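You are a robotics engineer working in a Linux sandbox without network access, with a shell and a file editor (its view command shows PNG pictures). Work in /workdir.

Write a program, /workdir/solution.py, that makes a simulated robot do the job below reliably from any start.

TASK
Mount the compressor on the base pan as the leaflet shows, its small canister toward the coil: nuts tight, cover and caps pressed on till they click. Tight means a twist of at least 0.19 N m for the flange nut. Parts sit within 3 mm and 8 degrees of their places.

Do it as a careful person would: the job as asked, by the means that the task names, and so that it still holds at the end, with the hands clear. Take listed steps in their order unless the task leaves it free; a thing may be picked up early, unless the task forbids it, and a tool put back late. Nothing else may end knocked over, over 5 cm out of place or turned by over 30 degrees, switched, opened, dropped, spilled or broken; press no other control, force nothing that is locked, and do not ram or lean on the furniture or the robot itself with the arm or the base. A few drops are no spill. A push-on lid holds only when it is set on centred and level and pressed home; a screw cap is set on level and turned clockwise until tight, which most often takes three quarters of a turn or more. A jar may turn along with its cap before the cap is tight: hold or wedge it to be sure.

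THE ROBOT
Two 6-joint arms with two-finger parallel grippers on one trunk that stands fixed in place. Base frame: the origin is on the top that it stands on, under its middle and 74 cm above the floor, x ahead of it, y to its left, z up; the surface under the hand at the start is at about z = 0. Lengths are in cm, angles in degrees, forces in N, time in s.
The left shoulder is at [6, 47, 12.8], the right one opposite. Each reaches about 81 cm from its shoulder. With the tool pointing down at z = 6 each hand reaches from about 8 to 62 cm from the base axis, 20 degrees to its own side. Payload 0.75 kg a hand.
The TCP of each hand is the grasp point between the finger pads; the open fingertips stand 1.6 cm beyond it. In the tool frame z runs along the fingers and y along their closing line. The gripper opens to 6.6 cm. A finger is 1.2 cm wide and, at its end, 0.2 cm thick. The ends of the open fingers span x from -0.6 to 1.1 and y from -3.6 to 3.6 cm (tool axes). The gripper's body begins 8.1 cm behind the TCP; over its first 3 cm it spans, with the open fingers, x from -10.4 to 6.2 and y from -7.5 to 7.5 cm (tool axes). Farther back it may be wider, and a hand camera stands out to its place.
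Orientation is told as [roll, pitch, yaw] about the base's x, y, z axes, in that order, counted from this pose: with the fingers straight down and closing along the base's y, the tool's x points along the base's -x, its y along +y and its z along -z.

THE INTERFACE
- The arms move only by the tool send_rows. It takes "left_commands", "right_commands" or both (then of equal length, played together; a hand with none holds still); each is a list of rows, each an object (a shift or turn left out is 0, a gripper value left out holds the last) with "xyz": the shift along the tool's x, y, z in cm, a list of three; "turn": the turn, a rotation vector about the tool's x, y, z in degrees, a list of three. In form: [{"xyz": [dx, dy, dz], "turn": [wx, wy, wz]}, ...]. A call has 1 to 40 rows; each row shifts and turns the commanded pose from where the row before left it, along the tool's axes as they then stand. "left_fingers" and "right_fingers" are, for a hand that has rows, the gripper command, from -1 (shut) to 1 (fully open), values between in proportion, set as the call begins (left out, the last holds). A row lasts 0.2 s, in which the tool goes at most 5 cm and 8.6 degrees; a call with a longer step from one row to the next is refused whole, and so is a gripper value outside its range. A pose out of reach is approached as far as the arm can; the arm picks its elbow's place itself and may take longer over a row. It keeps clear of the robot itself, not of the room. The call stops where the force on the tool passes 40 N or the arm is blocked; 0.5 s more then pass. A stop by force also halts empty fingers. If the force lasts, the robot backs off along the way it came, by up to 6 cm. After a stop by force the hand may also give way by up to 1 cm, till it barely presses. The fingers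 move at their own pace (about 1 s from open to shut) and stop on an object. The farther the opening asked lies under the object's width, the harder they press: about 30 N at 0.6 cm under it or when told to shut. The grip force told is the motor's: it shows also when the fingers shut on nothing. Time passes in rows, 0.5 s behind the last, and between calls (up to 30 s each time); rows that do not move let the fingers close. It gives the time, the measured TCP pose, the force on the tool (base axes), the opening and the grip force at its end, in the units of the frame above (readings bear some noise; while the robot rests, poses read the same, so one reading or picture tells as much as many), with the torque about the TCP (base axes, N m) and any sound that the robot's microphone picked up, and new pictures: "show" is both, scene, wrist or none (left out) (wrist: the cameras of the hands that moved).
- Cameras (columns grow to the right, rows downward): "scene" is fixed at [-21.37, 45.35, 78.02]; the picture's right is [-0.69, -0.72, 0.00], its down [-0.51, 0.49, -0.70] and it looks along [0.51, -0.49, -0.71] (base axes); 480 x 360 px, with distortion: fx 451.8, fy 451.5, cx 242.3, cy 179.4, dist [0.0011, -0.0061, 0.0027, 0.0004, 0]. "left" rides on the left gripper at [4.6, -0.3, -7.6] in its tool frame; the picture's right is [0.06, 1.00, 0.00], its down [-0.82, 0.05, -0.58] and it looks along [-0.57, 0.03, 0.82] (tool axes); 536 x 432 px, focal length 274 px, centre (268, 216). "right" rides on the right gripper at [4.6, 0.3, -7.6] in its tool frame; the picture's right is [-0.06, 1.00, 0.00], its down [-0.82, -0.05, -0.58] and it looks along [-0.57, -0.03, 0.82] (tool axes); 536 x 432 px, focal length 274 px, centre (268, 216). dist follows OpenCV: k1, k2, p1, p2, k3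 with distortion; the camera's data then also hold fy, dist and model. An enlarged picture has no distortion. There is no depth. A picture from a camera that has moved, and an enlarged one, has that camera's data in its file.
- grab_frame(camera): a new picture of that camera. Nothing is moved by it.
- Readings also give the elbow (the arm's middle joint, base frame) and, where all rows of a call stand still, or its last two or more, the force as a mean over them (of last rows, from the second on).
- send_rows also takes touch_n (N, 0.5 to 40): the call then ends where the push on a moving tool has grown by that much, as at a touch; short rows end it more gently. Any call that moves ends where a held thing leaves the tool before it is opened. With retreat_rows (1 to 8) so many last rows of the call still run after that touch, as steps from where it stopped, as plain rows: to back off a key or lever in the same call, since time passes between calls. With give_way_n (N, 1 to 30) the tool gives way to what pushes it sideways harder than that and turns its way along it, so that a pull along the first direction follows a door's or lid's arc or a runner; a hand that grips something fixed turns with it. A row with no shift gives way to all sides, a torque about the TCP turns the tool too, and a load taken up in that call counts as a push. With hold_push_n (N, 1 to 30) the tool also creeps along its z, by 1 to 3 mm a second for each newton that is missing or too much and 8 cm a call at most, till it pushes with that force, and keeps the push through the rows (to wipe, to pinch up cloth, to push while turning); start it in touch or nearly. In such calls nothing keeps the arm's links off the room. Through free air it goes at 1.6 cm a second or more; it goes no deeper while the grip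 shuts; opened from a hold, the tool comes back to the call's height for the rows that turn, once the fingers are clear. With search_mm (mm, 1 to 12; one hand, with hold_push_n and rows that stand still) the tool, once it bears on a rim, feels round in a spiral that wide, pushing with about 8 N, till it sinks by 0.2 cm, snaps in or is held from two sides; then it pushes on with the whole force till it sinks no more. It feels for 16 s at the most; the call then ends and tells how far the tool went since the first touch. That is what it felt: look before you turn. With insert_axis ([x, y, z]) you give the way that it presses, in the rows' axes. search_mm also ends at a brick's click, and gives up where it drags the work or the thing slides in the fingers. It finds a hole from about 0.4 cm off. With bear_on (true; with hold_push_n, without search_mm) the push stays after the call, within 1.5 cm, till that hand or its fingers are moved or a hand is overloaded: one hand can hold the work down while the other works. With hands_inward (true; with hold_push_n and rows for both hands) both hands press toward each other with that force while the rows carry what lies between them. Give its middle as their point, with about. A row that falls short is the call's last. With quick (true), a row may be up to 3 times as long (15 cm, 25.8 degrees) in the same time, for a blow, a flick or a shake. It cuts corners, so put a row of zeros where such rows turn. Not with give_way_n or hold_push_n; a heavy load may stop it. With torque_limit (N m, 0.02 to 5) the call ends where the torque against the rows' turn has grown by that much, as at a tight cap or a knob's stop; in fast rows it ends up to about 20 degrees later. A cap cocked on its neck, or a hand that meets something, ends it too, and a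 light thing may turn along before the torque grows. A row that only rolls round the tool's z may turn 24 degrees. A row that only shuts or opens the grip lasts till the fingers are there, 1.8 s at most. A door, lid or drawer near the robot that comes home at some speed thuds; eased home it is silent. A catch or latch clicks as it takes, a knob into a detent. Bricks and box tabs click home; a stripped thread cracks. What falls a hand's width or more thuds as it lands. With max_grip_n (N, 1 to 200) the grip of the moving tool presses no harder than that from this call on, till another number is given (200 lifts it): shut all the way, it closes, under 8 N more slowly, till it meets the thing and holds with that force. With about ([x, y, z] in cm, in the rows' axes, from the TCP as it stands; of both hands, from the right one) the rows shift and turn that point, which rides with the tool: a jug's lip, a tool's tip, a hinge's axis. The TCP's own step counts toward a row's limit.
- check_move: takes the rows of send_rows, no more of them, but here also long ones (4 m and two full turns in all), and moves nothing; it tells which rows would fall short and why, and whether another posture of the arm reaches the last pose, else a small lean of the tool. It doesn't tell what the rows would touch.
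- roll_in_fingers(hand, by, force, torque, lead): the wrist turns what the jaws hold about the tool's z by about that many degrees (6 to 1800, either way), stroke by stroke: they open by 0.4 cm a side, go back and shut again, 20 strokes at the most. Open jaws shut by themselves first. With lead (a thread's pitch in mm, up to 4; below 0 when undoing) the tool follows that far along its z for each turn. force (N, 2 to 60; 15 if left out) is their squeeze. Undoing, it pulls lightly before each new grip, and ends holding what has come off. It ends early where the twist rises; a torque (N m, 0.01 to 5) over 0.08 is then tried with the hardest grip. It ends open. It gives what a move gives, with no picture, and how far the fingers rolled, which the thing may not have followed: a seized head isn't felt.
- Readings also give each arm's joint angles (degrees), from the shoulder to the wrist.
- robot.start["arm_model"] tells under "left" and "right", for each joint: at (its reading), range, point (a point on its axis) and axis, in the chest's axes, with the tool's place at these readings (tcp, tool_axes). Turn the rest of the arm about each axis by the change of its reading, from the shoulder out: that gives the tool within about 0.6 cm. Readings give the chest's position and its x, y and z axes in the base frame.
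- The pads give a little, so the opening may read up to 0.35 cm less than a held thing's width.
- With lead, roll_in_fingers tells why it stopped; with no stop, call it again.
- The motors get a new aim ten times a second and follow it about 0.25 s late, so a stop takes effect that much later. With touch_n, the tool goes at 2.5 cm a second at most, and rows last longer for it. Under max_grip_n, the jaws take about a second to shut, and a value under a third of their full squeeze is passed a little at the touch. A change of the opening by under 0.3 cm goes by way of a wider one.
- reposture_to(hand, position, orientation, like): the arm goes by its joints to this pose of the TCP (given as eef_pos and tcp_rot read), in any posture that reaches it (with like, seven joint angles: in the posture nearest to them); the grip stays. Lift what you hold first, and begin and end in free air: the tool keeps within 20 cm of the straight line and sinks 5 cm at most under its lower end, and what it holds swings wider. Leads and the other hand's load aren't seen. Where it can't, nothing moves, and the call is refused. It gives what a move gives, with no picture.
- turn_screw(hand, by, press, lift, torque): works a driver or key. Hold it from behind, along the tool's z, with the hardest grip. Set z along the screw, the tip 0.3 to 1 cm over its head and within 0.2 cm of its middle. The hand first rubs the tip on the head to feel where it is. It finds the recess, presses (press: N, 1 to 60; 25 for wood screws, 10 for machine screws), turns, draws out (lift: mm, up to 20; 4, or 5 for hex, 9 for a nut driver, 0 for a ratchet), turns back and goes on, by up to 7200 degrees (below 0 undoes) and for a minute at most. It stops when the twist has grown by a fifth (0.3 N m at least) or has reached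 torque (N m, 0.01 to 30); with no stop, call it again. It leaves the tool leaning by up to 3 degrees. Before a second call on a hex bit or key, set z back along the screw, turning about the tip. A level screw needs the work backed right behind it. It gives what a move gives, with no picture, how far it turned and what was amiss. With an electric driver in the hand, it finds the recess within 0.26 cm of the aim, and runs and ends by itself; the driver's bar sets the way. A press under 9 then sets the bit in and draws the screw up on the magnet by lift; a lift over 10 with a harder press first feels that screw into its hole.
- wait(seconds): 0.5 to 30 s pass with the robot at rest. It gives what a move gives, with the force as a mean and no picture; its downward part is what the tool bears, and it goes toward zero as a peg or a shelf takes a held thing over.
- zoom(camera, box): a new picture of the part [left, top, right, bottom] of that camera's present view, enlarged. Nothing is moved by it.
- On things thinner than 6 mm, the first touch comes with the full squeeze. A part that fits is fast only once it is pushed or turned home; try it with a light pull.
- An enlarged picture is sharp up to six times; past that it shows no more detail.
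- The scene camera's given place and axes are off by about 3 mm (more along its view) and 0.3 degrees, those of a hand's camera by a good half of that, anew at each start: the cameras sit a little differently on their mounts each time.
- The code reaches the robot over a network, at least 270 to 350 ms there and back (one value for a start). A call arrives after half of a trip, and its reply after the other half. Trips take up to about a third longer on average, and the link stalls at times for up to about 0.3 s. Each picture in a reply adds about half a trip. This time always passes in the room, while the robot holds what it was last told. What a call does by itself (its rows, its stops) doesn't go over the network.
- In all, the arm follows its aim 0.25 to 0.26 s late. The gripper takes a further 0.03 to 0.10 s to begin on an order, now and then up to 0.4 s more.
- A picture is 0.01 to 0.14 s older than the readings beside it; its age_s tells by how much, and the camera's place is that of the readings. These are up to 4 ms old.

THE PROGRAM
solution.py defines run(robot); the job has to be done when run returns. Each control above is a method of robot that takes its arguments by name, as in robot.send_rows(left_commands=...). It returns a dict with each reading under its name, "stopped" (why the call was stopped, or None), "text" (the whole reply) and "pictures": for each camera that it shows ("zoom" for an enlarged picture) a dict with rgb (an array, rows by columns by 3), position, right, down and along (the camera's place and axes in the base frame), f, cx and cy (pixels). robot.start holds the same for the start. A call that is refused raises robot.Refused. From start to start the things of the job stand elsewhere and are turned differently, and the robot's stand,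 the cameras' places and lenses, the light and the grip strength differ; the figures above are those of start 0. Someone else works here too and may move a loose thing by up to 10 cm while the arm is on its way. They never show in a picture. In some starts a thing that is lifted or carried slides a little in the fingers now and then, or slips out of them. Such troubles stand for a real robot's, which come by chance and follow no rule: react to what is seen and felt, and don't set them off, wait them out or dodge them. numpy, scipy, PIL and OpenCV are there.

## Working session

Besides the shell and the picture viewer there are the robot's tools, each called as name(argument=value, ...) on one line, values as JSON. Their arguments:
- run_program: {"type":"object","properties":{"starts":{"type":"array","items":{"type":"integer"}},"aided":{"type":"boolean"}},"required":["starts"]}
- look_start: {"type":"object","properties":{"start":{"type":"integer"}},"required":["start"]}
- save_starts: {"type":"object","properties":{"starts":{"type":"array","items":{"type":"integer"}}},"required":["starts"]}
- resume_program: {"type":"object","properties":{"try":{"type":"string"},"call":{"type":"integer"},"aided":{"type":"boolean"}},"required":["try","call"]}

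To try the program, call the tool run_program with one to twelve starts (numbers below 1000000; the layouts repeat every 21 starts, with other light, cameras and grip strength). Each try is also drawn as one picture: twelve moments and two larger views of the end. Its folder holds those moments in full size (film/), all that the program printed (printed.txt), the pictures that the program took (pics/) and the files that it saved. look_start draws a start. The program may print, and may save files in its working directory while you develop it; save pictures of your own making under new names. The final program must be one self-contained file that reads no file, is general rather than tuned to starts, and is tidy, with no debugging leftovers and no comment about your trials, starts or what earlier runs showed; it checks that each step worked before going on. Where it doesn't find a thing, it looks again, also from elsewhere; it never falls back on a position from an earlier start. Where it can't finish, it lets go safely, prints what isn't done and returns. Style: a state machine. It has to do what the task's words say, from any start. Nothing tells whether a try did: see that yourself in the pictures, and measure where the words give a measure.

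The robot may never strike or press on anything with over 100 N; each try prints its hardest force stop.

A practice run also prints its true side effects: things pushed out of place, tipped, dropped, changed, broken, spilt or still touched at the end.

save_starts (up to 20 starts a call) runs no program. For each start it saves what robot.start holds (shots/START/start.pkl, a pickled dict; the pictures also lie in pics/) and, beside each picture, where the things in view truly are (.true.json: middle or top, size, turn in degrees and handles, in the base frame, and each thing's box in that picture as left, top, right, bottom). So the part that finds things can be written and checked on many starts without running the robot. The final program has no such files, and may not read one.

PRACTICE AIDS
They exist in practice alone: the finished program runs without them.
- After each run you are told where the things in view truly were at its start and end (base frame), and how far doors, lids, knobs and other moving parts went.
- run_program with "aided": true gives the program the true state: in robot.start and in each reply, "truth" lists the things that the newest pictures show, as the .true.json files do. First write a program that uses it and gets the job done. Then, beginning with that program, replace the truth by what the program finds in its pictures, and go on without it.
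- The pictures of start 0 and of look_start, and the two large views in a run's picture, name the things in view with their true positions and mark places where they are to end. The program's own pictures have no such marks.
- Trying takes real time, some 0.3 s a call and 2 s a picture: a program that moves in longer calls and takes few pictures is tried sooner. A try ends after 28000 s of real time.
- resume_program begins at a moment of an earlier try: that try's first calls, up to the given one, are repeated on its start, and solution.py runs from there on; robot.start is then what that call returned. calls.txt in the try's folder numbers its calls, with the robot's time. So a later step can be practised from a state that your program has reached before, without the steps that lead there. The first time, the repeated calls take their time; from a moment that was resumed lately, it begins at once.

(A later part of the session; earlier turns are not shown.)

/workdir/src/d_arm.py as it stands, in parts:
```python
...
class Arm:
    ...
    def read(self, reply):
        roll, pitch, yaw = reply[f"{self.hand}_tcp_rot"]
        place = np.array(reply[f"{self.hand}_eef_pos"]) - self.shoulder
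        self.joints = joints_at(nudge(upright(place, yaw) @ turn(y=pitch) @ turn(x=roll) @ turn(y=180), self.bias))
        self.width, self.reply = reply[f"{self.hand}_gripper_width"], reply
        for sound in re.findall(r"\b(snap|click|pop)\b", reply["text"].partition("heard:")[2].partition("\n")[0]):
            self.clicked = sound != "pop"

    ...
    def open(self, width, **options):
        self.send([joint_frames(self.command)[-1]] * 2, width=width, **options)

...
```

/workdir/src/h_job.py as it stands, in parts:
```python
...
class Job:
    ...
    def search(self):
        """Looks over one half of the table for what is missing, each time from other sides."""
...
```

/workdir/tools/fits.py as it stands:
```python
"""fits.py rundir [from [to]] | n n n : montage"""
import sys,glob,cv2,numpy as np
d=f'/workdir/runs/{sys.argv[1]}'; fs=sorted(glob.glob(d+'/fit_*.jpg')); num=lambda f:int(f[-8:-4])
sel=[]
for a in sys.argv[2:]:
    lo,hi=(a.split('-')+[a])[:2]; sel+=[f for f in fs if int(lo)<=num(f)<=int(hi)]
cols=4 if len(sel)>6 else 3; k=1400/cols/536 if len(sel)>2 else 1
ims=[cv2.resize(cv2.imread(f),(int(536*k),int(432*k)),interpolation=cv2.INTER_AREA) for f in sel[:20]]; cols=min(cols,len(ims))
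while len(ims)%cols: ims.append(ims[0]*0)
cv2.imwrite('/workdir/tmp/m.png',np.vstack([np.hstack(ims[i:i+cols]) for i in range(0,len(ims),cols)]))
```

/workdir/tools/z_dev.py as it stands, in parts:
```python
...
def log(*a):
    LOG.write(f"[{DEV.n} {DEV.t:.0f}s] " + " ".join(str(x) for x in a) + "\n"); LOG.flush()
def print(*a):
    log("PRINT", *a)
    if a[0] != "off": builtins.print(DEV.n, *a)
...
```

run_program(starts=[35,39,30,24,31,32,22,23,25,27,28,33], aided=true)

```text
start 35: the program ran to its end; ended at 3138 s after 1545 calls; force stops 0; side effects: none; picture: runs/048_start35/film.png
truly, at the start (base frame, cm): compressor middle [9.8, 21.0, 6.4], turned -91.0 degrees; rubber grommet middle [20.4, -26.2, 0.8], turned -25.0 degrees; rubber grommet middle [5.7, -21.9, 0.8], turned -53.0 degrees; rubber grommet middle [-3.0, -14.7, 0.8], turned 147.0 degrees; overload protector middle [21.1, 29.6, 0.7], turned -106.0 degrees; flange nut middle [35.6, 3.2, 0.5], turned 177.0 degrees; flange nut middle [36.7, -14.8, 0.5], turned 61.0 degrees; flange nut middle [27.3, -23.1, 0.5], turned -159.0 degrees; terminal cover middle [22.4, 13.0, 1.2], turned 117.0 degrees; red pipe cap middle [38.5, 20.6, 0.8], turned 135.0 degrees; blue pipe cap middle [19.3, 25.4, 0.8], turned -19.0 degrees; base pan middle [21.0, -5.0, 3.9], turned -90.0 degrees; leaflet middle [51.3, -4.9, 13.3], turned -90.0 degrees; nut driver middle [23.1, -44.0, 9.3], turned -79.0 degrees
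truly, at the end (base frame, cm): compressor middle [18.4, -6.0, 8.7], turned -85.0 degrees; rubber grommet middle [21.3, -0.8, 1.5], turned 116.0 degrees; rubber grommet middle [22.2, -10.8, 1.5], turned 133.0 degrees; rubber grommet middle [13.1, -6.5, 1.5], turned -43.0 degrees; flange nut middle [13.1, -6.5, 3.1], turned 43.0 degrees; flange nut middle [22.2, -10.8, 3.1], turned 51.0 degrees; flange nut middle [21.3, -0.8, 3.1], turned -2.0 degrees; terminal cover middle [18.2, -6.0, 12.7], turned 94.0 degrees; red pipe cap middle [20.8, -5.8, 14.7], turned 91.0 degrees; blue pipe cap middle [23.5, -5.6, 14.7], turned -86.0 degrees; nut driver middle [23.1, -44.0, 9.3], turned -79.0 degrees
1325 flange nut, tighten: the nut does not come tight

start 39: the program ran to its end; ended at 368 s after 202 calls; force stops 0; side effects: none; picture: runs/048_start39/film.png
truly, at the start (base frame, cm): compressor middle [29.5, 12.6, 6.4], turned 108.0 degrees; rubber grommet middle [17.4, -8.5, 0.8], turned 7.0 degrees; rubber grommet middle [30.8, -26.6, 0.8], turned -84.0 degrees; rubber grommet middle [28.4, -47.6, 0.8], turned 97.0 degrees; overload protector middle [30.1, 30.7, 0.7], turned 82.0 degrees; flange nut middle [45.8, -23.0, 0.5], turned 106.0 degrees; flange nut middle [5.4, -25.1, 0.5], turned 11.0 degrees; flange nut middle [44.5, -40.8, 0.5], turned -166.0 degrees; terminal cover middle [10.7, 13.1, 1.2], turned 103.0 degrees; red pipe cap middle [40.9, 21.9, 0.8], turned 11.0 degrees; blue pipe cap middle [9.6, -8.4, 0.8], turned 111.0 degrees; base pan middle [31.0, -10.0, 3.9], turned -90.0 degrees; nut driver middle [33.0, -49.0, 9.3], turned -90.0 degrees; leaflet middle [64.6, -6.8, 13.3], turned -93.0 degrees
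truly, at the end (base frame, cm): compressor middle [29.5, 12.6, 6.4], turned 108.0 degrees; rubber grommet middle [23.2, -10.0, 1.5], turned 6.0 degrees; rubber grommet middle [32.0, -4.9, 1.5], turned -143.0 degrees; rubber grommet middle [28.4, -47.6, 0.8], turned 97.0 degrees; overload protector middle [30.1, 30.7, 0.7], turned 82.0 degrees; flange nut middle [45.8, -23.0, 0.5], turned 106.0 degrees; flange nut middle [5.4, -25.1, 0.5], turned 11.0 degrees; flange nut middle [44.5, -40.8, 0.5], turned -166.0 degrees; terminal cover middle [10.7, 13.1, 1.2], turned 103.0 degrees; red pipe cap middle [40.9, 21.9, 0.8], turned 11.0 degrees; blue pipe cap middle [9.6, -8.4, 0.8], turned 111.0 degrees; base pan middle [31.0, -10.0, 3.9], turned -90.0 degrees
75 grommet, insert: the part does not go onto its seat
158 grommet, approach: there is no free way
162 grommet, approach: there is no free way
166 grommet, approach: there is no free way
170 grommet, approach: there is no free way
174 grommet, approach: there is no free way
178 grommet, approach: there is no free way
182 grommet, approach: there is no free way
186 grommet, approach: there is no free way
190 grommet, approach: there is no free way
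194 grommet, approach: there is no free way
198 grommet, approach: there is no free way
202 grommet, approach: there is no free way

start 30: the program ran to its end; ended at 2713 s after 1270 calls; force stops 0; side effects: none; picture: runs/048_start30/film.png
truly, at the start (base frame, cm): compressor middle [8.6, 21.7, 6.4], turned 130.0 degrees; rubber grommet middle [45.1, 22.7, 0.8], turned -85.0 degrees; rubber grommet middle [29.4, -14.0, 0.8], turned 12.0 degrees; overload protector middle [30.0, 31.3, 0.7], turned 32.0 degrees; flange nut middle [12.2, -11.1, 0.5], turned 19.0 degrees; flange nut middle [37.1, -8.9, 0.5], turned -67.0 degrees; flange nut middle [15.3, -16.4, 0.5], turned -104.0 degrees; terminal cover middle [38.2, 58.8, 1.2], turned 25.0 degrees; red pipe cap middle [43.1, 35.2, 0.8], turned -32.0 degrees; blue pipe cap middle [20.5, 38.1, 0.8], turned 169.0 degrees; nut driver middle [33.0, -29.0, 9.3], turned -90.0 degrees; base pan middle [31.0, 10.0, 3.9], turned -90.0 degrees
truly, at the end (base frame, cm): compressor middle [27.9, 9.6, 8.7], turned -86.0 degrees; rubber grommet middle [30.9, 14.9, 1.5], turned 84.0 degrees; rubber grommet middle [22.5, 9.3, 1.5], turned 93.0 degrees; rubber grommet middle [31.6, 4.9, 1.5], turned 46.0 degrees; flange nut middle [30.9, 15.0, 3.1], turned 40.0 degrees; flange nut middle [31.6, 4.9, 3.1], turned -134.0 degrees; flange nut middle [22.5, 9.4, 3.1], turned 47.0 degrees; terminal cover middle [27.8, 9.6, 12.7], turned 93.0 degrees; red pipe cap middle [30.3, 9.8, 14.7], turned 106.0 degrees; blue pipe cap middle [33.0, 10.0, 14.7], turned -174.0 degrees; nut driver middle [33.0, -29.0, 9.3], turned -90.0 degrees
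357 flange nut, run_down: the fingers missed the nut

start 24: the program ran to its end; ended at 2512 s after 1225 calls; force stops 0; side effects: none; picture: runs/048_start24/film.png
truly, at the start (base frame, cm): compressor middle [20.4, 23.8, 6.4], turned 97.0 degrees; rubber grommet middle [44.6, -12.1, 0.8], turned -30.0 degrees; rubber grommet middle [17.1, -9.6, 0.8], turned 117.0 degrees; overload protector middle [40.1, 32.9, 0.7], turned -71.0 degrees; flange nut middle [43.1, -23.8, 0.5], turned 12.0 degrees; flange nut middle [44.4, -0.1, 0.5], turned -164.0 degrees; flange nut middle [45.0, -28.6, 0.5], turned 14.0 degrees; terminal cover middle [35.3, 24.4, 1.2], turned -175.0 degrees; red pipe cap middle [41.8, 20.0, 0.8], turned 161.0 degrees; blue pipe cap middle [20.1, 44.4, 0.8], turned 82.0 degrees; base pan middle [31.0, 0.0, 3.9], turned -90.0 degrees; leaflet middle [59.2, -7.1, 13.3], turned -89.0 degrees; nut driver middle [33.0, -39.0, 9.3], turned -90.0 degrees
truly, at the end (base frame, cm): compressor middle [27.0, 0.4, 8.7], turned -88.0 degrees; rubber grommet middle [30.1, 5.6, 1.5], turned -4.0 degrees; rubber grommet middle [21.7, 0.1, 1.5], turned -61.0 degrees; flange nut middle [30.1, 5.6, 3.1], turned 93.0 degrees; flange nut middle [30.7, -4.5, 3.1], turned 149.0 degrees; flange nut middle [21.7, 0.1, 3.1], turned 71.0 degrees; terminal cover middle [26.9, 0.4, 12.7], turned 93.0 degrees; red pipe cap middle [29.5, 0.5, 14.7], turned 135.0 degrees; blue pipe cap middle [32.2, 0.6, 14.7], turned -78.0 degrees; nut driver middle [33.0, -39.0, 9.3], turned -90.0 degrees

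start 31: the program ran to its end; ended at 2947 s after 1298 calls; force stops 0; side effects: none; picture: runs/048_start31/film.png
truly, at the start (base frame, cm): compressor middle [9.6, 14.8, 6.4], turned 168.0 degrees; rubber grommet middle [32.1, -26.7, 0.8], turned 4.0 degrees; rubber grommet middle [12.3, -10.4, 0.8], turned -105.0 degrees; rubber grommet middle [12.2, -15.2, 0.8], turned 53.0 degrees; overload protector middle [38.3, 27.2, 0.7], turned -121.0 degrees; flange nut middle [18.1, -25.4, 0.5], turned -159.0 degrees; flange nut middle [46.9, -40.4, 0.5], turned -137.0 degrees; terminal cover middle [34.6, 18.2, 1.2], turned -3.0 degrees; red pipe cap middle [32.5, 34.3, 0.8], turned 142.0 degrees; blue pipe cap middle [25.3, 16.6, 0.8], turned -70.0 degrees; base pan middle [31.0, -5.0, 3.9], turned -90.0 degrees; leaflet middle [56.0, -2.1, 13.3], turned -90.0 degrees
truly, at the end (base frame, cm): compressor middle [26.9, -5.3, 8.7], turned -89.0 degrees; rubber grommet middle [30.1, -0.1, 1.5], turned -174.0 degrees; rubber grommet middle [21.5, -5.3, 1.5], turned -179.0 degrees; flange nut middle [30.4, -10.2, 3.1], turned -10.0 degrees; flange nut middle [30.1, -0.1, 3.1], turned 88.0 degrees; terminal cover middle [26.8, -5.3, 12.7], turned 90.0 degrees; red pipe cap middle [32.5, 34.3, 0.8], turned 142.0 degrees; blue pipe cap middle [25.3, 16.6, 0.8], turned -70.0 degrees; nut driver middle [33.0, -44.0, 9.3], turned -90.0 degrees
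623 flange nut, carry: the arm was stopped on its way
1265 blue cap, approach: no hand has the reach and the room for it
1268 blue cap, choose: no hand has the reach and the room for it
1271 blue cap, choose: no hand has the reach and the room for it
1274 blue cap, choose: no hand has the reach and the room for it
1277 blue cap, choose: no hand has the reach and the room for it
1280 blue cap, choose: no hand has the reach and the room for it
1283 blue cap, choose: no hand has the reach and the room for it
1286 blue cap, choose: no hand has the reach and the room for it
1289 blue cap, choose: no hand has the reach and the room for it
1292 blue cap, choose: no hand has the reach and the room for it
1295 blue cap, choose: no hand has the reach and the room for it
1298 blue cap, choose: no hand has the reach and the room for it

start 32: the program ran to its end; ended at 2726 s after 1263 calls; force stops 0; side effects: none; picture: runs/048_start32/film.png
truly, at the start (base frame, cm): compressor middle [29.9, 13.6, 6.4], turned 112.0 degrees; rubber grommet middle [14.3, -9.4, 0.8], turned -143.0 degrees; rubber grommet middle [30.2, -29.4, 0.8], turned -147.0 degrees; rubber grommet middle [30.9, -38.3, 0.8], turned -31.0 degrees; overload protector middle [16.1, 23.2, 0.7], turned 154.0 degrees; flange nut middle [47.8, -17.9, 0.5], turned 38.0 degrees; flange nut middle [7.5, -15.0, 0.5], turned 111.0 degrees; terminal cover middle [37.0, 29.3, 1.2], turned -136.0 degrees; red pipe cap middle [16.9, 17.4, 0.8], turned 75.0 degrees; blue pipe cap middle [48.0, 12.4, 0.8], turned -69.0 degrees; base pan middle [31.0, -10.0, 3.9], turned -90.0 degrees; leaflet middle [63.4, -21.4, 13.3], turned -87.0 degrees
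truly, at the end (base frame, cm): compressor middle [28.0, -10.4, 8.7], turned -92.0 degrees; rubber grommet middle [22.6, -10.2, 1.5], turned 6.0 degrees; rubber grommet middle [31.2, -15.5, 1.5], turned 47.0 degrees; rubber grommet middle [31.5, -5.5, 1.5], turned 100.0 degrees; flange nut middle [31.2, -15.5, 3.1], turned 35.0 degrees; flange nut middle [22.7, -10.2, 3.1], turned -110.0 degrees; flange nut middle [31.5, -5.4, 3.1], turned 44.0 degrees; terminal cover middle [27.9, -10.4, 12.7], turned -92.0 degrees; red pipe cap middle [30.4, -10.5, 14.7], turned -33.0 degrees; blue pipe cap middle [33.2, -10.5, 14.7], turned 1.0 degrees; nut driver middle [33.0, -49.0, 9.3], turned -90.0 degrees
1213 red cap, grasp: the fingers did not get round the part

start 22: the program ran to its end; ended at 2740 s after 1388 calls; force stops 0; side effects: none; picture: runs/048_start22/film.png
truly, at the start (base frame, cm): compressor middle [29.8, 25.1, 6.4], turned -49.0 degrees; rubber grommet middle [30.0, -28.4, 0.8], turned 36.0 degrees; rubber grommet middle [8.8, -3.0, 0.8], turned -43.0 degrees; rubber grommet middle [16.6, -24.7, 0.8], turned -34.0 degrees; overload protector middle [36.3, 38.0, 0.7], turned -98.0 degrees; flange nut middle [14.5, -15.2, 0.5], turned -160.0 degrees; flange nut middle [13.8, -33.0, 0.5], turned 160.0 degrees; flange nut middle [37.8, -21.7, 0.5], turned 175.0 degrees; terminal cover middle [45.6, 28.0, 1.2], turned 99.0 degrees; red pipe cap middle [47.2, 10.7, 0.8], turned -160.0 degrees; blue pipe cap middle [44.8, 36.4, 0.8], turned -168.0 degrees; base pan middle [31.0, 0.0, 3.9], turned -90.0 degrees; leaflet middle [64.1, -7.9, 13.3], turned -84.0 degrees; nut driver middle [33.0, -39.0, 9.3], turned -90.0 degrees
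truly, at the end (base frame, cm): compressor middle [25.4, -0.3, 8.7], turned -85.0 degrees; rubber grommet middle [20.1, -0.8, 1.5], turned 136.0 degrees; flange nut middle [28.3, 4.9, 3.1], turned -118.0 degrees; flange nut middle [20.1, -0.8, 3.1], turned -100.0 degrees; flange nut middle [29.2, -5.1, 3.1], turned 57.0 degrees; terminal cover middle [25.3, -0.3, 12.7], turned 96.0 degrees; red pipe cap middle [27.8, -0.1, 14.7], turned -143.0 degrees; blue pipe cap middle [30.6, 0.1, 14.7], turned 123.0 degrees; nut driver middle [33.0, -39.0, 9.3], turned -90.0 degrees
259 flange nut, grasp: the fingers missed the part
765 flange nut, run_down: the fingers missed the nut
1253 terminal cover, insert: the part does not go onto its seat

start 23: the program ran to its end; ended at 2578 s after 1210 calls; force stops 0; side effects: none; picture: runs/048_start23/film.png
truly, at the start (base frame, cm): compressor middle [36.4, 20.9, 6.4], turned 74.0 degrees; rubber grommet middle [42.0, -32.3, 0.8], turned 38.0 degrees; rubber grommet middle [11.6, -25.7, 0.8], turned -96.0 degrees; rubber grommet middle [27.6, -42.6, 0.8], turned -72.0 degrees; flange nut middle [29.2, -23.2, 0.5], turned 132.0 degrees; flange nut middle [45.4, -19.4, 0.5], turned -62.0 degrees; flange nut middle [11.9, -30.7, 0.5], turned 172.0 degrees; terminal cover middle [47.4, 36.0, 1.2], turned 101.0 degrees; red pipe cap middle [24.6, 33.2, 0.8], turned 116.0 degrees; blue pipe cap middle [28.6, 31.7, 0.8], turned 125.0 degrees; base pan middle [31.0, -5.0, 3.9], turned -90.0 degrees; leaflet middle [60.9, 4.0, 13.3], turned -97.0 degrees; nut driver middle [33.0, -44.0, 9.3], turned -90.0 degrees
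truly, at the end (base frame, cm): compressor middle [27.8, -5.8, 8.7], turned -86.0 degrees; rubber grommet middle [30.8, -0.4, 1.5], turned -139.0 degrees; rubber grommet middle [22.5, -6.1, 1.5], turned 148.0 degrees; flange nut middle [30.8, -0.4, 3.1], turned -128.0 degrees; flange nut middle [31.5, -10.4, 3.1], turned -73.0 degrees; terminal cover middle [27.6, -5.8, 12.7], turned -87.0 degrees; red pipe cap middle [30.2, -5.6, 14.7], turned 15.0 degrees; blue pipe cap middle [32.9, -5.4, 14.7], turned -41.0 degrees; nut driver middle [33.0, -44.0, 9.3], turned -90.0 degrees
177 grommet, insert: the part does not go onto its seat
237 compressor, carry: the arm was stopped on its way
1181 red cap, insert: the part does not go onto its seat

start 25: the program ran to its end; ended at 2572 s after 1189 calls; force stops 0; side effects: none; picture: runs/048_start25/film.png
truly, at the start (base frame, cm): compressor middle [36.2, 26.4, 6.4], turned 84.0 degrees; rubber grommet middle [21.3, 11.4, 0.8], turned -49.0 degrees; rubber grommet middle [8.1, -34.4, 0.8], turned -170.0 degrees; rubber grommet middle [11.3, -17.4, 0.8], turned -27.0 degrees; overload protector middle [19.3, 36.5, 0.7], turned -118.0 degrees; flange nut middle [37.6, -26.4, 0.5], turned 165.0 degrees; flange nut middle [14.7, -32.0, 0.5], turned 27.0 degrees; flange nut middle [38.5, -30.9, 0.5], turned 0.0 degrees; terminal cover middle [33.0, 44.4, 1.2], turned 51.0 degrees; red pipe cap middle [9.8, 5.3, 0.8], turned 11.0 degrees; blue pipe cap middle [23.1, 17.3, 0.8], turned 155.0 degrees; base pan middle [26.0, -5.0, 3.9], turned -90.0 degrees; leaflet middle [53.6, -9.3, 13.3], turned -92.0 degrees; nut driver middle [28.0, -44.0, 9.3], turned -90.0 degrees
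truly, at the end (base frame, cm): compressor middle [22.4, -5.3, 8.7], turned -91.0 degrees; flange nut middle [25.7, -10.3, 3.1], turned -17.0 degrees; flange nut middle [17.0, -5.2, 3.1], turned -135.0 degrees; flange nut middle [25.8, -0.3, 3.1], turned -179.0 degrees; terminal cover middle [22.2, -5.3, 12.7], turned -91.0 degrees; red pipe cap middle [24.8, -5.4, 14.7], turned -156.0 degrees; blue pipe cap middle [27.5, -5.4, 14.7], turned 91.0 degrees; nut driver middle [28.0, -44.0, 9.3], turned -90.0 degrees
498 flange nut, approach: the part is not where it was seen

start 27: the program ran to its end; ended at 2648 s after 1239 calls; force stops 0; side effects: none; picture: runs/048_start27/film.png
truly, at the start (base frame, cm): compressor middle [7.8, 21.1, 6.4], turned -83.0 degrees; rubber grommet middle [48.0, -13.9, 0.8], turned 43.0 degrees; rubber grommet middle [35.2, -27.2, 0.8], turned 25.0 degrees; rubber grommet middle [44.4, -21.7, 0.8], turned 128.0 degrees; overload protector middle [54.9, 20.9, 0.7], turned -128.0 degrees; flange nut middle [20.9, -25.0, 0.5], turned -93.0 degrees; flange nut middle [16.2, -26.5, 0.5], turned 38.0 degrees; flange nut middle [26.4, -46.7, 0.5], turned 10.0 degrees; terminal cover middle [30.1, 25.8, 1.2], turned 13.0 degrees; red pipe cap middle [41.9, 15.0, 0.8], turned -160.0 degrees; blue pipe cap middle [47.9, 17.2, 0.8], turned -57.0 degrees; base pan middle [31.0, -10.0, 3.9], turned -90.0 degrees; leaflet middle [66.1, -10.2, 13.3], turned -88.0 degrees; nut driver middle [33.0, -49.0, 9.3], turned -90.0 degrees
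truly, at the end (base frame, cm): compressor middle [28.0, -10.2, 8.7], turned -91.0 degrees; rubber grommet middle [31.4, -5.2, 1.5], turned 165.0 degrees; rubber grommet middle [31.4, -15.2, 1.5], turned -82.0 degrees; rubber grommet middle [22.7, -10.1, 1.5], turned 127.0 degrees; flange nut middle [22.7, -10.1, 3.1], turned 115.0 degrees; flange nut middle [31.5, -5.2, 3.1], turned 100.0 degrees; flange nut middle [31.3, -15.2, 3.1], turned 164.0 degrees; terminal cover middle [27.9, -10.2, 12.7], turned -90.0 degrees; red pipe cap middle [30.4, -10.2, 14.7], turned 154.0 degrees; blue pipe cap middle [33.2, -10.2, 14.7], turned 32.0 degrees; nut driver middle [33.0, -49.1, 9.2], turned -90.0 degrees
54 grommet, approach: the part is not where it was seen
91 grommet, insert: the part does not go onto its seat

start 28: the program ran to its end; ended at 2518 s after 1190 calls; force stops 0; side effects: none; picture: runs/048_start28/film.png
truly, at the start (base frame, cm): compressor middle [34.0, 35.9, 6.4], turned 154.0 degrees; rubber grommet middle [8.2, -9.3, 0.8], turned -128.0 degrees; rubber grommet middle [40.0, -33.6, 0.8], turned -145.0 degrees; rubber grommet middle [8.3, -34.9, 0.8], turned 126.0 degrees; overload protector middle [39.6, 19.1, 0.7], turned 58.0 degrees; flange nut middle [8.3, -21.7, 0.5], turned -46.0 degrees; flange nut middle [37.9, -21.5, 0.5], turned -72.0 degrees; flange nut middle [36.1, -42.5, 0.5], turned 8.0 degrees; terminal cover middle [13.5, 18.9, 1.2], turned -127.0 degrees; red pipe cap middle [33.3, 11.0, 0.8], turned 142.0 degrees; blue pipe cap middle [30.0, 15.9, 0.8], turned -69.0 degrees; base pan middle [26.0, -5.0, 3.9], turned -90.0 degrees; leaflet middle [57.5, -3.5, 13.3], turned -86.0 degrees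; nut driver middle [28.0, -44.0, 9.3], turned -90.0 degrees
truly, at the end (base frame, cm): compressor middle [22.7, -5.2, 8.7], turned -89.0 degrees; rubber grommet middle [17.4, -5.4, 1.5], turned 1.0 degrees; rubber grommet middle [25.9, 0.0, 1.5], turned 20.0 degrees; flange nut middle [17.4, -5.4, 3.1], turned 92.0 degrees; flange nut middle [26.2, -10.1, 3.1], turned -130.0 degrees; flange nut middle [25.9, -0.1, 3.1], turned 111.0 degrees; terminal cover middle [22.5, -5.2, 12.7], turned -90.0 degrees; red pipe cap middle [25.1, -5.2, 14.7], turned 170.0 degrees; blue pipe cap middle [27.8, -5.1, 14.7], turned -113.0 degrees; nut driver middle [28.0, -44.0, 9.3], turned -90.0 degrees

start 33: the program ran to its end; ended at 2763 s after 1248 calls; force stops 0; side effects: none; picture: runs/048_start33/film.png
truly, at the start (base frame, cm): compressor middle [22.2, 20.0, 6.4], turned 8.0 degrees; rubber grommet middle [46.6, 4.1, 0.8], turned -33.0 degrees; rubber grommet middle [32.5, -21.5, 0.8], turned -76.0 degrees; rubber grommet middle [53.4, -33.3, 0.8], turned 140.0 degrees; overload protector middle [34.1, 30.5, 0.7], turned 9.0 degrees; flange nut middle [45.1, -18.1, 0.5], turned 78.0 degrees; flange nut middle [14.8, 4.7, 0.5], turned 65.0 degrees; flange nut middle [38.2, -25.5, 0.5], turned -65.0 degrees; terminal cover middle [50.0, 13.2, 1.2], turned -145.0 degrees; red pipe cap middle [33.4, 11.9, 0.8], turned -118.0 degrees; blue pipe cap middle [42.4, 43.1, 0.8], turned -15.0 degrees; base pan middle [31.0, -5.0, 3.9], turned -90.0 degrees; leaflet middle [65.8, -7.6, 13.3], turned -90.0 degrees; nut driver middle [33.0, -44.0, 9.3], turned -90.0 degrees
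truly, at the end (base frame, cm): compressor middle [27.5, -4.2, 8.7], turned -88.0 degrees; overload protector middle [34.1, 30.5, 0.7], turned 9.0 degrees; flange nut middle [30.8, -7.5, 3.3], turned -6.0 degrees; flange nut middle [30.7, 0.9, 3.1], turned -138.0 degrees; flange nut middle [22.2, -4.4, 3.1], turned 141.0 degrees; terminal cover middle [50.0, 13.2, 1.2], turned -145.0 degrees; red pipe cap middle [33.4, 11.9, 0.8], turned -118.0 degrees; blue pipe cap middle [42.4, 43.1, 0.8], turned -15.0 degrees; nut driver middle [33.0, -44.0, 9.3], turned -90.0 degrees
85 grommet, insert: the part does not go onto its seat
102 grommet, insert: the part does not go onto its seat
284 compressor, insert: the part does not go onto its seat
305 compressor, insert: the part does not go onto its seat
326 compressor, insert: the part does not go onto its seat
951 flange nut, check: the part is not on its seat
964 flange nut, approach: the part is not where it was seen
1060 flange nut, approach: the part is not where it was seen
1243 flange nut, approach: the part is not where it was seen
1246 Not done: flange nut
1246 Not done: overload protector
1246 Not done: terminal cover
1246 Not done: blue cap
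1246 Not done: red cap
```

```bash
cd /workdir; W=220 tools/lg 048_start39 140 166 | tail -40; ls runs/048_start39/*.pkl | tail -50 | head -20
```

```text
[142] lower 4 miss [-0.03 -0.03 0.03] lead [0.1 0.53 0.74 -0.01 -0.17 -0.07]
[152] lower 10 miss [-0.04 -0.05 -0.22] lead [0.07 1.5 0.82 0.16 -1. -0.37]
[152] STATE release grommet right w2.28
[153] push [0. 0. 0.] at [22.98 -9.4 0.77] F [0.1, -0.3, -1.7] lead [0.01 0.05 -0.08 -0.08 0.13 -0.05]
[155] STATE check grommet right w3.74
[157] fit grommet q0.94 s0.89 at[22.96 -9.4 0.82] yaw0.6 tilt0.4 truth[23.2, -10.0, 1.5] yaw6.0 tilt0 err[-0.25 0.6 0.12]
[157] STATE choose grommet right w3.74
[157] STATE approach grommet right w3.74 cost3.2 stroke0.0 lean29 to seat2
[158] PRINT grommet, approach: there is no free way
[158] STATE recover grommet right w6.6
[161] STATE choose grommet right w6.6
[161] STATE approach grommet right w6.6 cost3.2 stroke0.0 lean29 to seat2
[162] PRINT grommet, approach: there is no free way
[162] STATE recover grommet right w6.6
[165] STATE choose grommet right w6.6
[165] STATE approach grommet right w6.6 cost3.2 stroke0.0 lean29 to seat2
[166] PRINT grommet, approach: there is no free way
[166] STATE recover grommet right w6.6
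runs/048_start39/ck_0075_recover.pkl
runs/048_start39/ck_0076_carry.pkl
runs/048_start39/ck_0080_align.pkl
runs/048_start39/ck_0084_insert.pkl
runs/048_start39/ck_0101_release.pkl
runs/048_start39/ck_0104_check.pkl
runs/048_start39/ck_0106_approach.pkl
runs/048_start39/ck_0106_choose.pkl
runs/048_start39/ck_0110_grasp.pkl
runs/048_start39/ck_0124_carry.pkl
runs/048_start39/ck_0128_align.pkl
runs/048_start39/ck_0132_insert.pkl
runs/048_start39/ck_0152_release.pkl
runs/048_start39/ck_0155_check.pkl
runs/048_start39/ck_0157_approach.pkl
runs/048_start39/ck_0157_choose.pkl
runs/048_start39/ck_0158_recover.pkl
runs/048_start39/ck_0161_approach.pkl
runs/048_start39/ck_0161_choose.pkl
runs/048_start39/ck_0162_recover.pkl
```

```bash
cd /workdir && W=220 tools/lg 048_start31 1250 1270 | tail -30; echo; W=220 tools/lg 048_start33 915 966 | tail -70
```

```text
[1251] lower 5 miss [-0.03 -0.02 0.05] lead [0.16 -0.28 0.66 -0.09 -0.13 -0.22]
[1257] !! ['heard: snap']
[1257] lower 6 miss [-0.09 0.03 0. ] lead [-0.25 -0.26 0.93 -0.13 -0.3 -0.21]
[1257] STATE press terminal cover left w4.78
[1258] push [-0. -0. -8.] at [26.44 -5.28 11.45] F [-1.1, 4.6, 8.4] lead [0.04 1.87 1.04 -0.47 0.37 0.04]
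[1258] STATE release terminal cover left w4.78
[1259] push [-0. -0. -2.] at [26.42 -5.27 11.45] F [-2.0, 3.7, 2.6] lead [0.04 0.99 0.8 -0.16 -0.1 0.02]
[1261] STATE check terminal cover left w6.29
[1261] STATE choose terminal cover left w6.29
[1261] STATE approach blue cap left w6.29 cost1.3 stroke0.0 lean20 to seat9
[1265] fit blue cap q0.39 s1.00 at[24.76 16.73 0.02] yaw-0.0 tilt0.0 truth[25.3, 16.6, 0.8] yaw-70.0 tilt0 err[-0.54 0.13 -0.03]
[1265] fit blue cap q0.65 s1.00 at[24.78 16.61 -0.75] yaw0.0 tilt1.0 truth[25.3, 16.6, 0.8] yaw-70.0 tilt0 err[-0.53 0.03 -0.8 ]
[1265] PRINT blue cap, approach: no hand has the reach and the room for it
[1265] STATE recover blue cap left w6.58
[1268] STATE choose blue cap left w6.58
[1268] PRINT blue cap, choose: no hand has the reach and the room for it
[1268] STATE recover blue cap left w6.58

[916] lower 4 miss [0.03 -0.03 0.1 ] lead [-0.17 0.48 -0.08 0.06 -0.09 -0.15]
[919] fit flange nut q0.85 s0.60 at[45.01 -18.17 -0.13] yaw47.8 tilt1.0 truth[45.1, -18.1, 0.5] yaw78.0 tilt0 err[-0.09 -0.08 -0.13]
[919] STATE carry flange nut right w1.23
[922] fit flange nut q0.84 s0.60 at[45.45 -18.2 2.64] yaw47.5 tilt1.3 truth[45.5, -18.2, 3.3] yaw78.0 tilt0 err[-0.05 -0.01 -0.16]
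[923] STATE align flange nut right w1.23
[925] fit landmark q0.82 s0.70 at[30.15 -4.01 0.38] yaw1.3 tilt0.0 
[927] fit flange nut q0.84 s0.60 at[29. -11.32 5.15] yaw26.1 tilt1.2 truth[29.1, -11.3, 5.7] yaw57.0 tilt1 err[-0.1 -0.01 -0.05]
[927] STATE insert flange nut right w1.23
[933] lower 5 miss [-0.04 0.04 -0.01] lead [-0. 0.69 0.41 -0.06 -0.17 0.1 ]
[940] lower 7 miss [-0.03 -0.3 -0.1 ] lead [-0.41 1.06 0.79 -0.62 0.01 0.11]
[940] STATE release flange nut right w1.23
[941] push [0. 0. 0.] at [31.18 -8.71 3.47] F [-0.3, -0.3, -0.4] lead [-0.06 0.01 0.05 0.07 0.04 -0.39]
[943] STATE check flange nut right w2.85
[945] fit flange nut q0.23 s1.00 at[31.35 -9.01 3.31] yaw26.2 tilt0.1 truth[30.8, -7.5, 3.3] yaw-6.0 tilt105 err[0.55 -1.51 0.51]
[945] fit flange nut q0.25 s0.87 at[30.59 -7.4 3.1 ] yaw26.4 tilt0.9 truth[30.8, -7.5, 3.3] yaw-6.0 tilt105 err[-0.2 0.09 0.3 ]
[948] fit flange nut q0.23 s1.00 at[31.29 -9.05 3.42] yaw26.3 tilt0.0 truth[30.8, -7.5, 3.3] yaw-6.0 tilt105 err[0.49 -1.55 0.62]
[948] fit flange nut q0.24 s1.00 at[31.29 -9.07 3.44] yaw26.4 tilt0.8 truth[30.8, -7.5, 3.3] yaw-6.0 tilt105 err[0.49 -1.58 0.64]
[951] fit flange nut q0.23 s1.00 at[31.33 -9.06 3.36] yaw26.4 tilt0.0 truth[30.8, -7.5, 3.3] yaw-6.0 tilt105 err[0.53 -1.56 0.56]
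[951] fit flange nut q0.26 s0.86 at[30.78 -7.46 3.19] yaw26.0 tilt0.3 truth[30.8, -7.5, 3.3] yaw-6.0 tilt105 err[-0.02 0.04 0.39]
[951] PRINT flange nut, check: the part is not on its seat
[951] STATE recover flange nut right w2.85
[954] STATE choose flange nut right w4.02
[954] STATE approach flange nut right w4.02 cost2.6 stroke0.0 lean29 to seat6
[958] fit flange nut q0.20 s1.00 at[31.33 -9.04 3.35] yaw26.2 tilt0.0 truth[30.8, -7.5, 3.3] yaw-6.0 tilt105 err[0.53 -1.54 0.55]
[958] fit flange nut q0.22 s1.00 at[31.33 -9.08 3.28] yaw26.2 tilt0.4 truth[30.8, -7.5, 3.3] yaw-6.0 tilt105 err[0.52 -1.58 0.48]
[961] fit flange nut q0.22 s1.00 at[31.3 -9.06 3.34] yaw26.1 tilt0.1 truth[30.8, -7.5, 3.3] yaw-6.0 tilt105 err[0.5 -1.56 0.54]
[961] fit flange nut q0.20 s1.00 at[31.29 -9. 3.32] yaw26.5 tilt0.7 truth[30.8, -7.5, 3.3] yaw-6.0 tilt105 err[0.5 -1.5 0.52]
[964] fit flange nut q0.19 s1.00 at[31.28 -9. 3.37] yaw26.3 tilt0.2 truth[30.8, -7.5, 3.3] yaw-6.0 tilt105 err[0.49 -1.5 0.57]
[964] fit flange nut q0.22 s1.00 at[31.23 -8.96 3.5 ] yaw26.5 tilt0.1 truth[30.8, -7.5, 3.3] yaw-6.0 tilt105 err[0.43 -1.46 0.7 ]
[964] PRINT flange nut, approach: the part is not where it was seen
[964] STATE recover flange nut right w6.59
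```

```bash
cd /workdir && python3 tools/fits.py 048_start33 3 922-948 && tools/mv 048_start33 927 943 | cut -c1-230
```

```text
928 r rows9 [2.75 2.59 0.68 0. 0. 0. ] pos[31.85 -9.76 7.74] F[-4.5 -4.2 -0.8] T[0.09 -0.03 0.01] w1.23 g29.0
 glide [2.16 2.27 -0.11] went [2.42 2.42 0.18 -0.43 0.35 0.11] lead [-0. 1.02 -0.83 -0.12 0.09 0.59]
929 r rows1 [-0.24 -0.82 -0.16 0. 0. 0. ] pos[31.48 -9.85 7.39] F[5.2 5.4 -2.4] T[0.02 0.06 0.05] w1.23 g29.0
 glide [-0.18 -0.09 -0.25] went [-0.37 -0.09 -0.35 -0.31 0.39 -0.4 ] lead [0.09 -0.62 0.36 -0.08 -0.08 0.12]
930 r rows1 [-0.75 0.47 0.8 0. 0. 0. ] pos[31.56 -9.93 7.19] F[1.0 1.3 3.0] T[-0.08 0.08 0.01] w1.23 g28.7
 glide [0.07 -0.02 -0.25] went [0.06 -0.07 -0.2 0.71 -0.58 0.4 ] lead [-0.4 0.6 0.3 0.12 -0.19 -0.25]
931 r rows1 [-0.14 0.04 0.26 0. 0. 0. ] pos[31.61 -9.85 6.95] F[-0.3 0.7 3.2] T[-0.06 0.06 0.03] w1.23 g28.5
 glide [0.03 0.01 -0.25] went [0.04 0.08 -0.24 0.09 -0.08 0.18] lead [-0.43 0.56 0.46 0.1 -0.22 -0.12]
932 r rows1 [-0.15 0.03 0.2 0. 0. 0. ] pos[31.72 -9.85 6.82] F[0.4 1.0 3.1] T[-0.08 0.07 0.01] w1.23 g28.4
 glide [0.01 -0.03 -0.25] went [0.1 0. -0.13 0.18 -0.09 0.08] lead [-0.32 0.6 0.61 -0.02 -0.29 0.1 ]
933 r rows1 [-0.09 -0.21 0.26 0. 0. 0. ] pos[31.67 -9.97 6.55] F[0.1 0.1 2.8] T[-0.03 0.07 -0.02] w1.23 g28.9
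 glide [-0.05 -0.04 -0.25] went [-0.06 -0.12 -0.27 0.03 0. -0.37] lead [-0. 0.69 0.41 -0.06 -0.17 0.1 ]
934 r rows1 [-0.01 -0.19 0.24 0. 0. 0. ] pos[31.59 -9.96 6.34] F[1.2 0.2 3.8] T[-0.05 0.05 0.01] w1.23 g29.2
 glide [-0.02 0.02 -0.2 ] went [-0.09 0.01 -0.21 0.11 -0.01 -0.07] lead [0.28 0.69 0.42 -0.13 -0.08 0.07]
935 r rows1 [-0.2 0.4 0.04 0. 0. 0. ] pos[31.55 -9.9 6.1] F[-0.6 0.5 3.3] T[-0.04 0.03 0.02] w1.23 g29.4
 glide [0.02 0.01 -0.2 ] went [-0.04 0.06 -0.24 -0.11 0.03 0.41] lead [-0.4 0.67 0.32 0.01 0.1 -0.25]
936 r rows1 [0.22 0.23 0.02 0. 0. 0. ] pos[31.73 -10.05 5.86] F[-4.6 -5.3 2.2] T[0.03 -0.03 -0.04] w1.23 g28.7
 glide [0.04 -0.02 -0.2 ] went [0.18 -0.15 -0.24 -0.27 0.3 -0.16] lead [-0.15 0.67 -0.3 -0.24 0.22 0.09]
937 r rows1 [0.47 -0.29 0.19 0. 0. 0. ] pos[31.59 -9.73 5.84] F[-4.4 -6.2 0.8] T[0.05 -0.02 0.01] w1.23 g28.9
 glide [-0.04 0.07 -0.15] went [-0.13 0.32 -0.02 -0.16 0.09 -0.07] lead [0.13 0.65 -0.44 -0.23 0.09 0.28]
938 r rows1 [-0.89 0.13 -0.02 0. 0. 0. ] pos[31.66 -9.68 5.83] F[2.1 4.4 5.5] T[-0.04 0.08 0.02] w1.23 g29.1
 glide [0.04 -0.12 -0.15] went [0.05 0.05 -0.02 0.65 -0.23 0.35] lead [-0.51 0.22 0.92 -0.28 -0.05 -0.15]
939 r rows1 [-0.28 0. 0.4 0. 0. 0. ] pos[31.68 -9.69 5.82] F[1.4 1.3 9.2] T[-0.06 0.07 0.01] w1.23 g28.8
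 glide [0. -0. -0.15] went [0. -0. -0.01 0.67 -0.32 -0.09] lead [-0.42 0.89 0.74 -0.7 0.11 0.15]
940 r rows1 [-0.08 0.01 0.13 0. 0. 0. ] pos[31.7 -9.68 5.82] F[0.0 1.0 11.0] T[-0.08 0.09 0.03] w1.23 g28.6
 glide [-0. -0. -0.15] went [0.02 0.01 0. 0.09 -0.09 0.06] lead [-0.41 1.06 0.79 -0.62 0.01 0.11]
941 r rows3 [1.31 -0.06 -0.78 -0.5 1.8 -0.6 ] pos[31.7 -9.64 5.85] F[-0.3 -0.3 -0.4] T[-0.01 -0.06 -0.04] w1.23 g28.8
942 r rows2 [0. 0. 0. 0. 0. 0.] {'right_fingers': -0.1515151515151515} pos[31.69 -9.63 5.86] F[0.1 -0.7 -1.3] T[0.01 -0.1 0.01] w2.85 g0.0
943 r rows12 [2.25 -0.02 -3.2 -0.4 1. -0.1 ] pos[31.66 -9.53 9.02] F[0.1 0.2 -4.1] T[0.1 -0.04 -0.02] w2.85 g0.0
```

View /workdir/tmp/m.png

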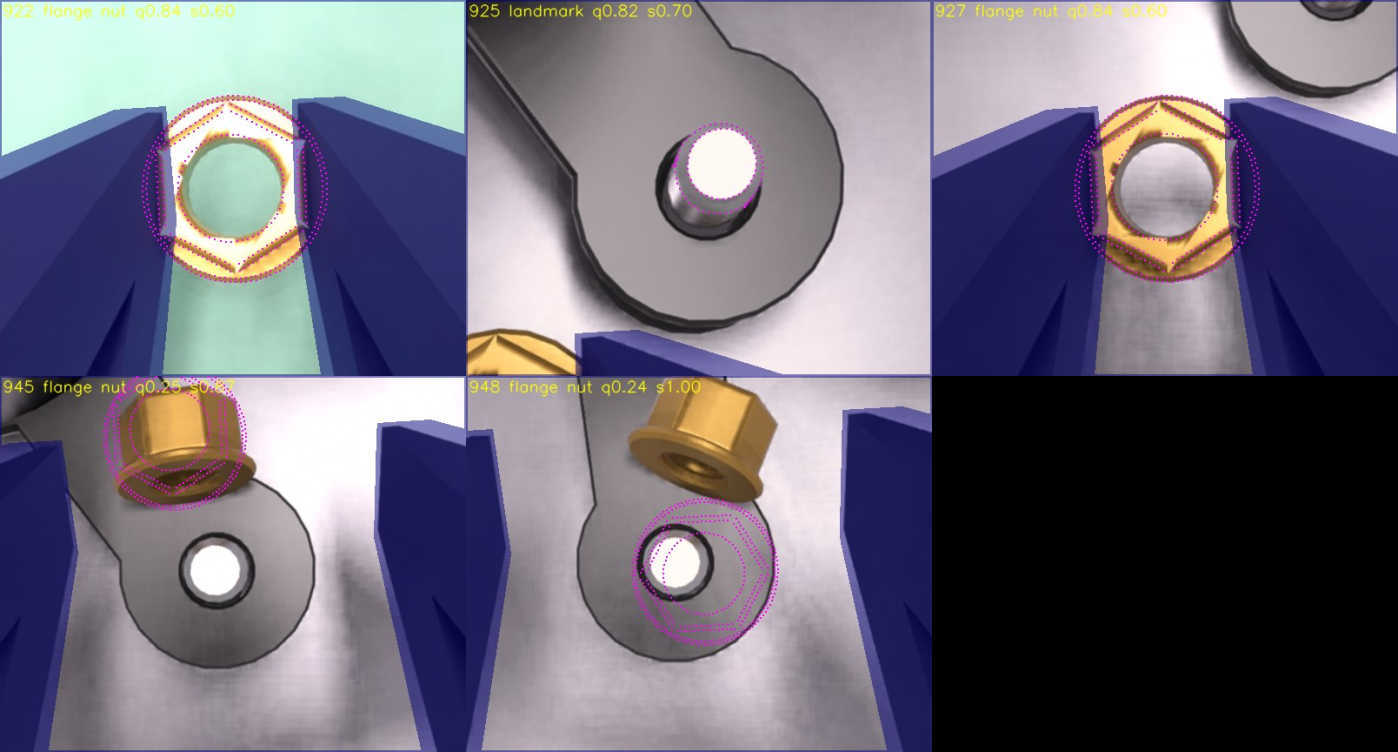

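```bash
cd /workdir && cat tools/ck.py; python3 - <<'E'
import glob,re,numpy as np
rows=[]
for f in sorted(glob.glob('runs/04[0-8]_*/log.txt')):
    L=open(f).read().split('\n')
    for i,l in enumerate(L):
        if 'STATE release flange nut' in l:
            m=re.search(r'miss \[(.*?)\]',L[i-1]); 
            if not m: continue
            v=np.array(m.group(1).split(),float)
            ok=not any('not on its seat' in x for x in L[i:i+16])
            rows.append((np.hypot(*v[:2]),v[2],ok,f.split('/')[1],l.split()[0]))
for r in sorted(rows)[-22:]: print('%.2f %.2f'%r[:2],*r[2:])
print(len(rows),np.percentile([r[0] for r in rows],[50,75,90]),[r for r in rows if not r[2]])
E
python3 tools/fits.py 048_start31 2 1262-1266
```

```text
exec(open('/workdir/tools/dev.py').read())
import json
def load_ck(path,robot=None):
    names={n:v for n,v in globals().items() if isinstance(v,(Kind,type))}; names.update({f"seat{i}":s for i,s in enumerate(SEATS)}); names['robot']=robot
    class U(pickle.Unpickler):
        def persistent_load(s,n): return names[n]
    return U(open(glob.glob(path)[0],'rb')).load()[0]
def load_pic(path):
    path=glob.glob(path)[0]; d=json.load(open(path[:-4]+'.json')); d['rgb']=np.array(Image.open(path).convert('RGB')); return d
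def view_of(path,arm,width=None):
    p=load_pic(path); arm.joints=joints_at(frame(-arm.shoulder)@camera_of(p)@inverse(arm.told_mount)); v=View(p,arm)
    for c in finger_corners(width or arm.width): v.hide(apply(inverse(arm.mount),swollen(c,.05)))
    return v
def pic_map(run):
    """call number -> picture path (grab_frame / zoom calls)"""
    calls=[int(l.split()[0]) for l in open(f'/workdir/runs/{run}/calls.txt') if l.split()[-1] in ('grab_frame','zoom')]
    pics=sorted(glob.glob(f'/workdir/runs/{run}/pics/*.png'),key=lambda p:int(p.split('/')[-1].split('_')[0]))
    return dict(zip(calls[::-1],pics[::-1]))
0.06 0.03 True 048_start27 [599
0.07 0.03 True 048_start22 [876
0.07 0.02 True 040_start2 [518
0.07 -0.14 True 040_start1 [449
0.07 -0.12 True 040_start1 [688
0.07 -0.04 True 042_start17 [309
0.08 -0.23 True 048_start25 [291
0.08 0.01 True 048_start22 [295
0.08 0.06 True 040_start6 [373
0.09 -0.19 True 042_start5 [502
0.09 -0.19 True 040_start5 [283
0.09 -0.02 True 048_start28 [509
0.10 0.05 True 048_start28 [760
0.10 -0.25 True 042_start16 [748
0.11 -0.01 True 042_start10 [340
0.12 -0.05 True 040_start2 [326
0.13 -0.02 True 042_start11 [544
0.15 -0.00 True 042_start13 [628
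0.17 -0.05 True 042_start8 [537
0.23 -0.06 True 042_start0 [310
0.27 -0.07 True 040_start0 [318
0.30 -0.10 False 048_start33 [940
93 [0.04242641 0.06324555 0.09776453] [(np.float64(0.3014962686336267), np.float64(-0.1), False, '048_start33', '[940')]
```

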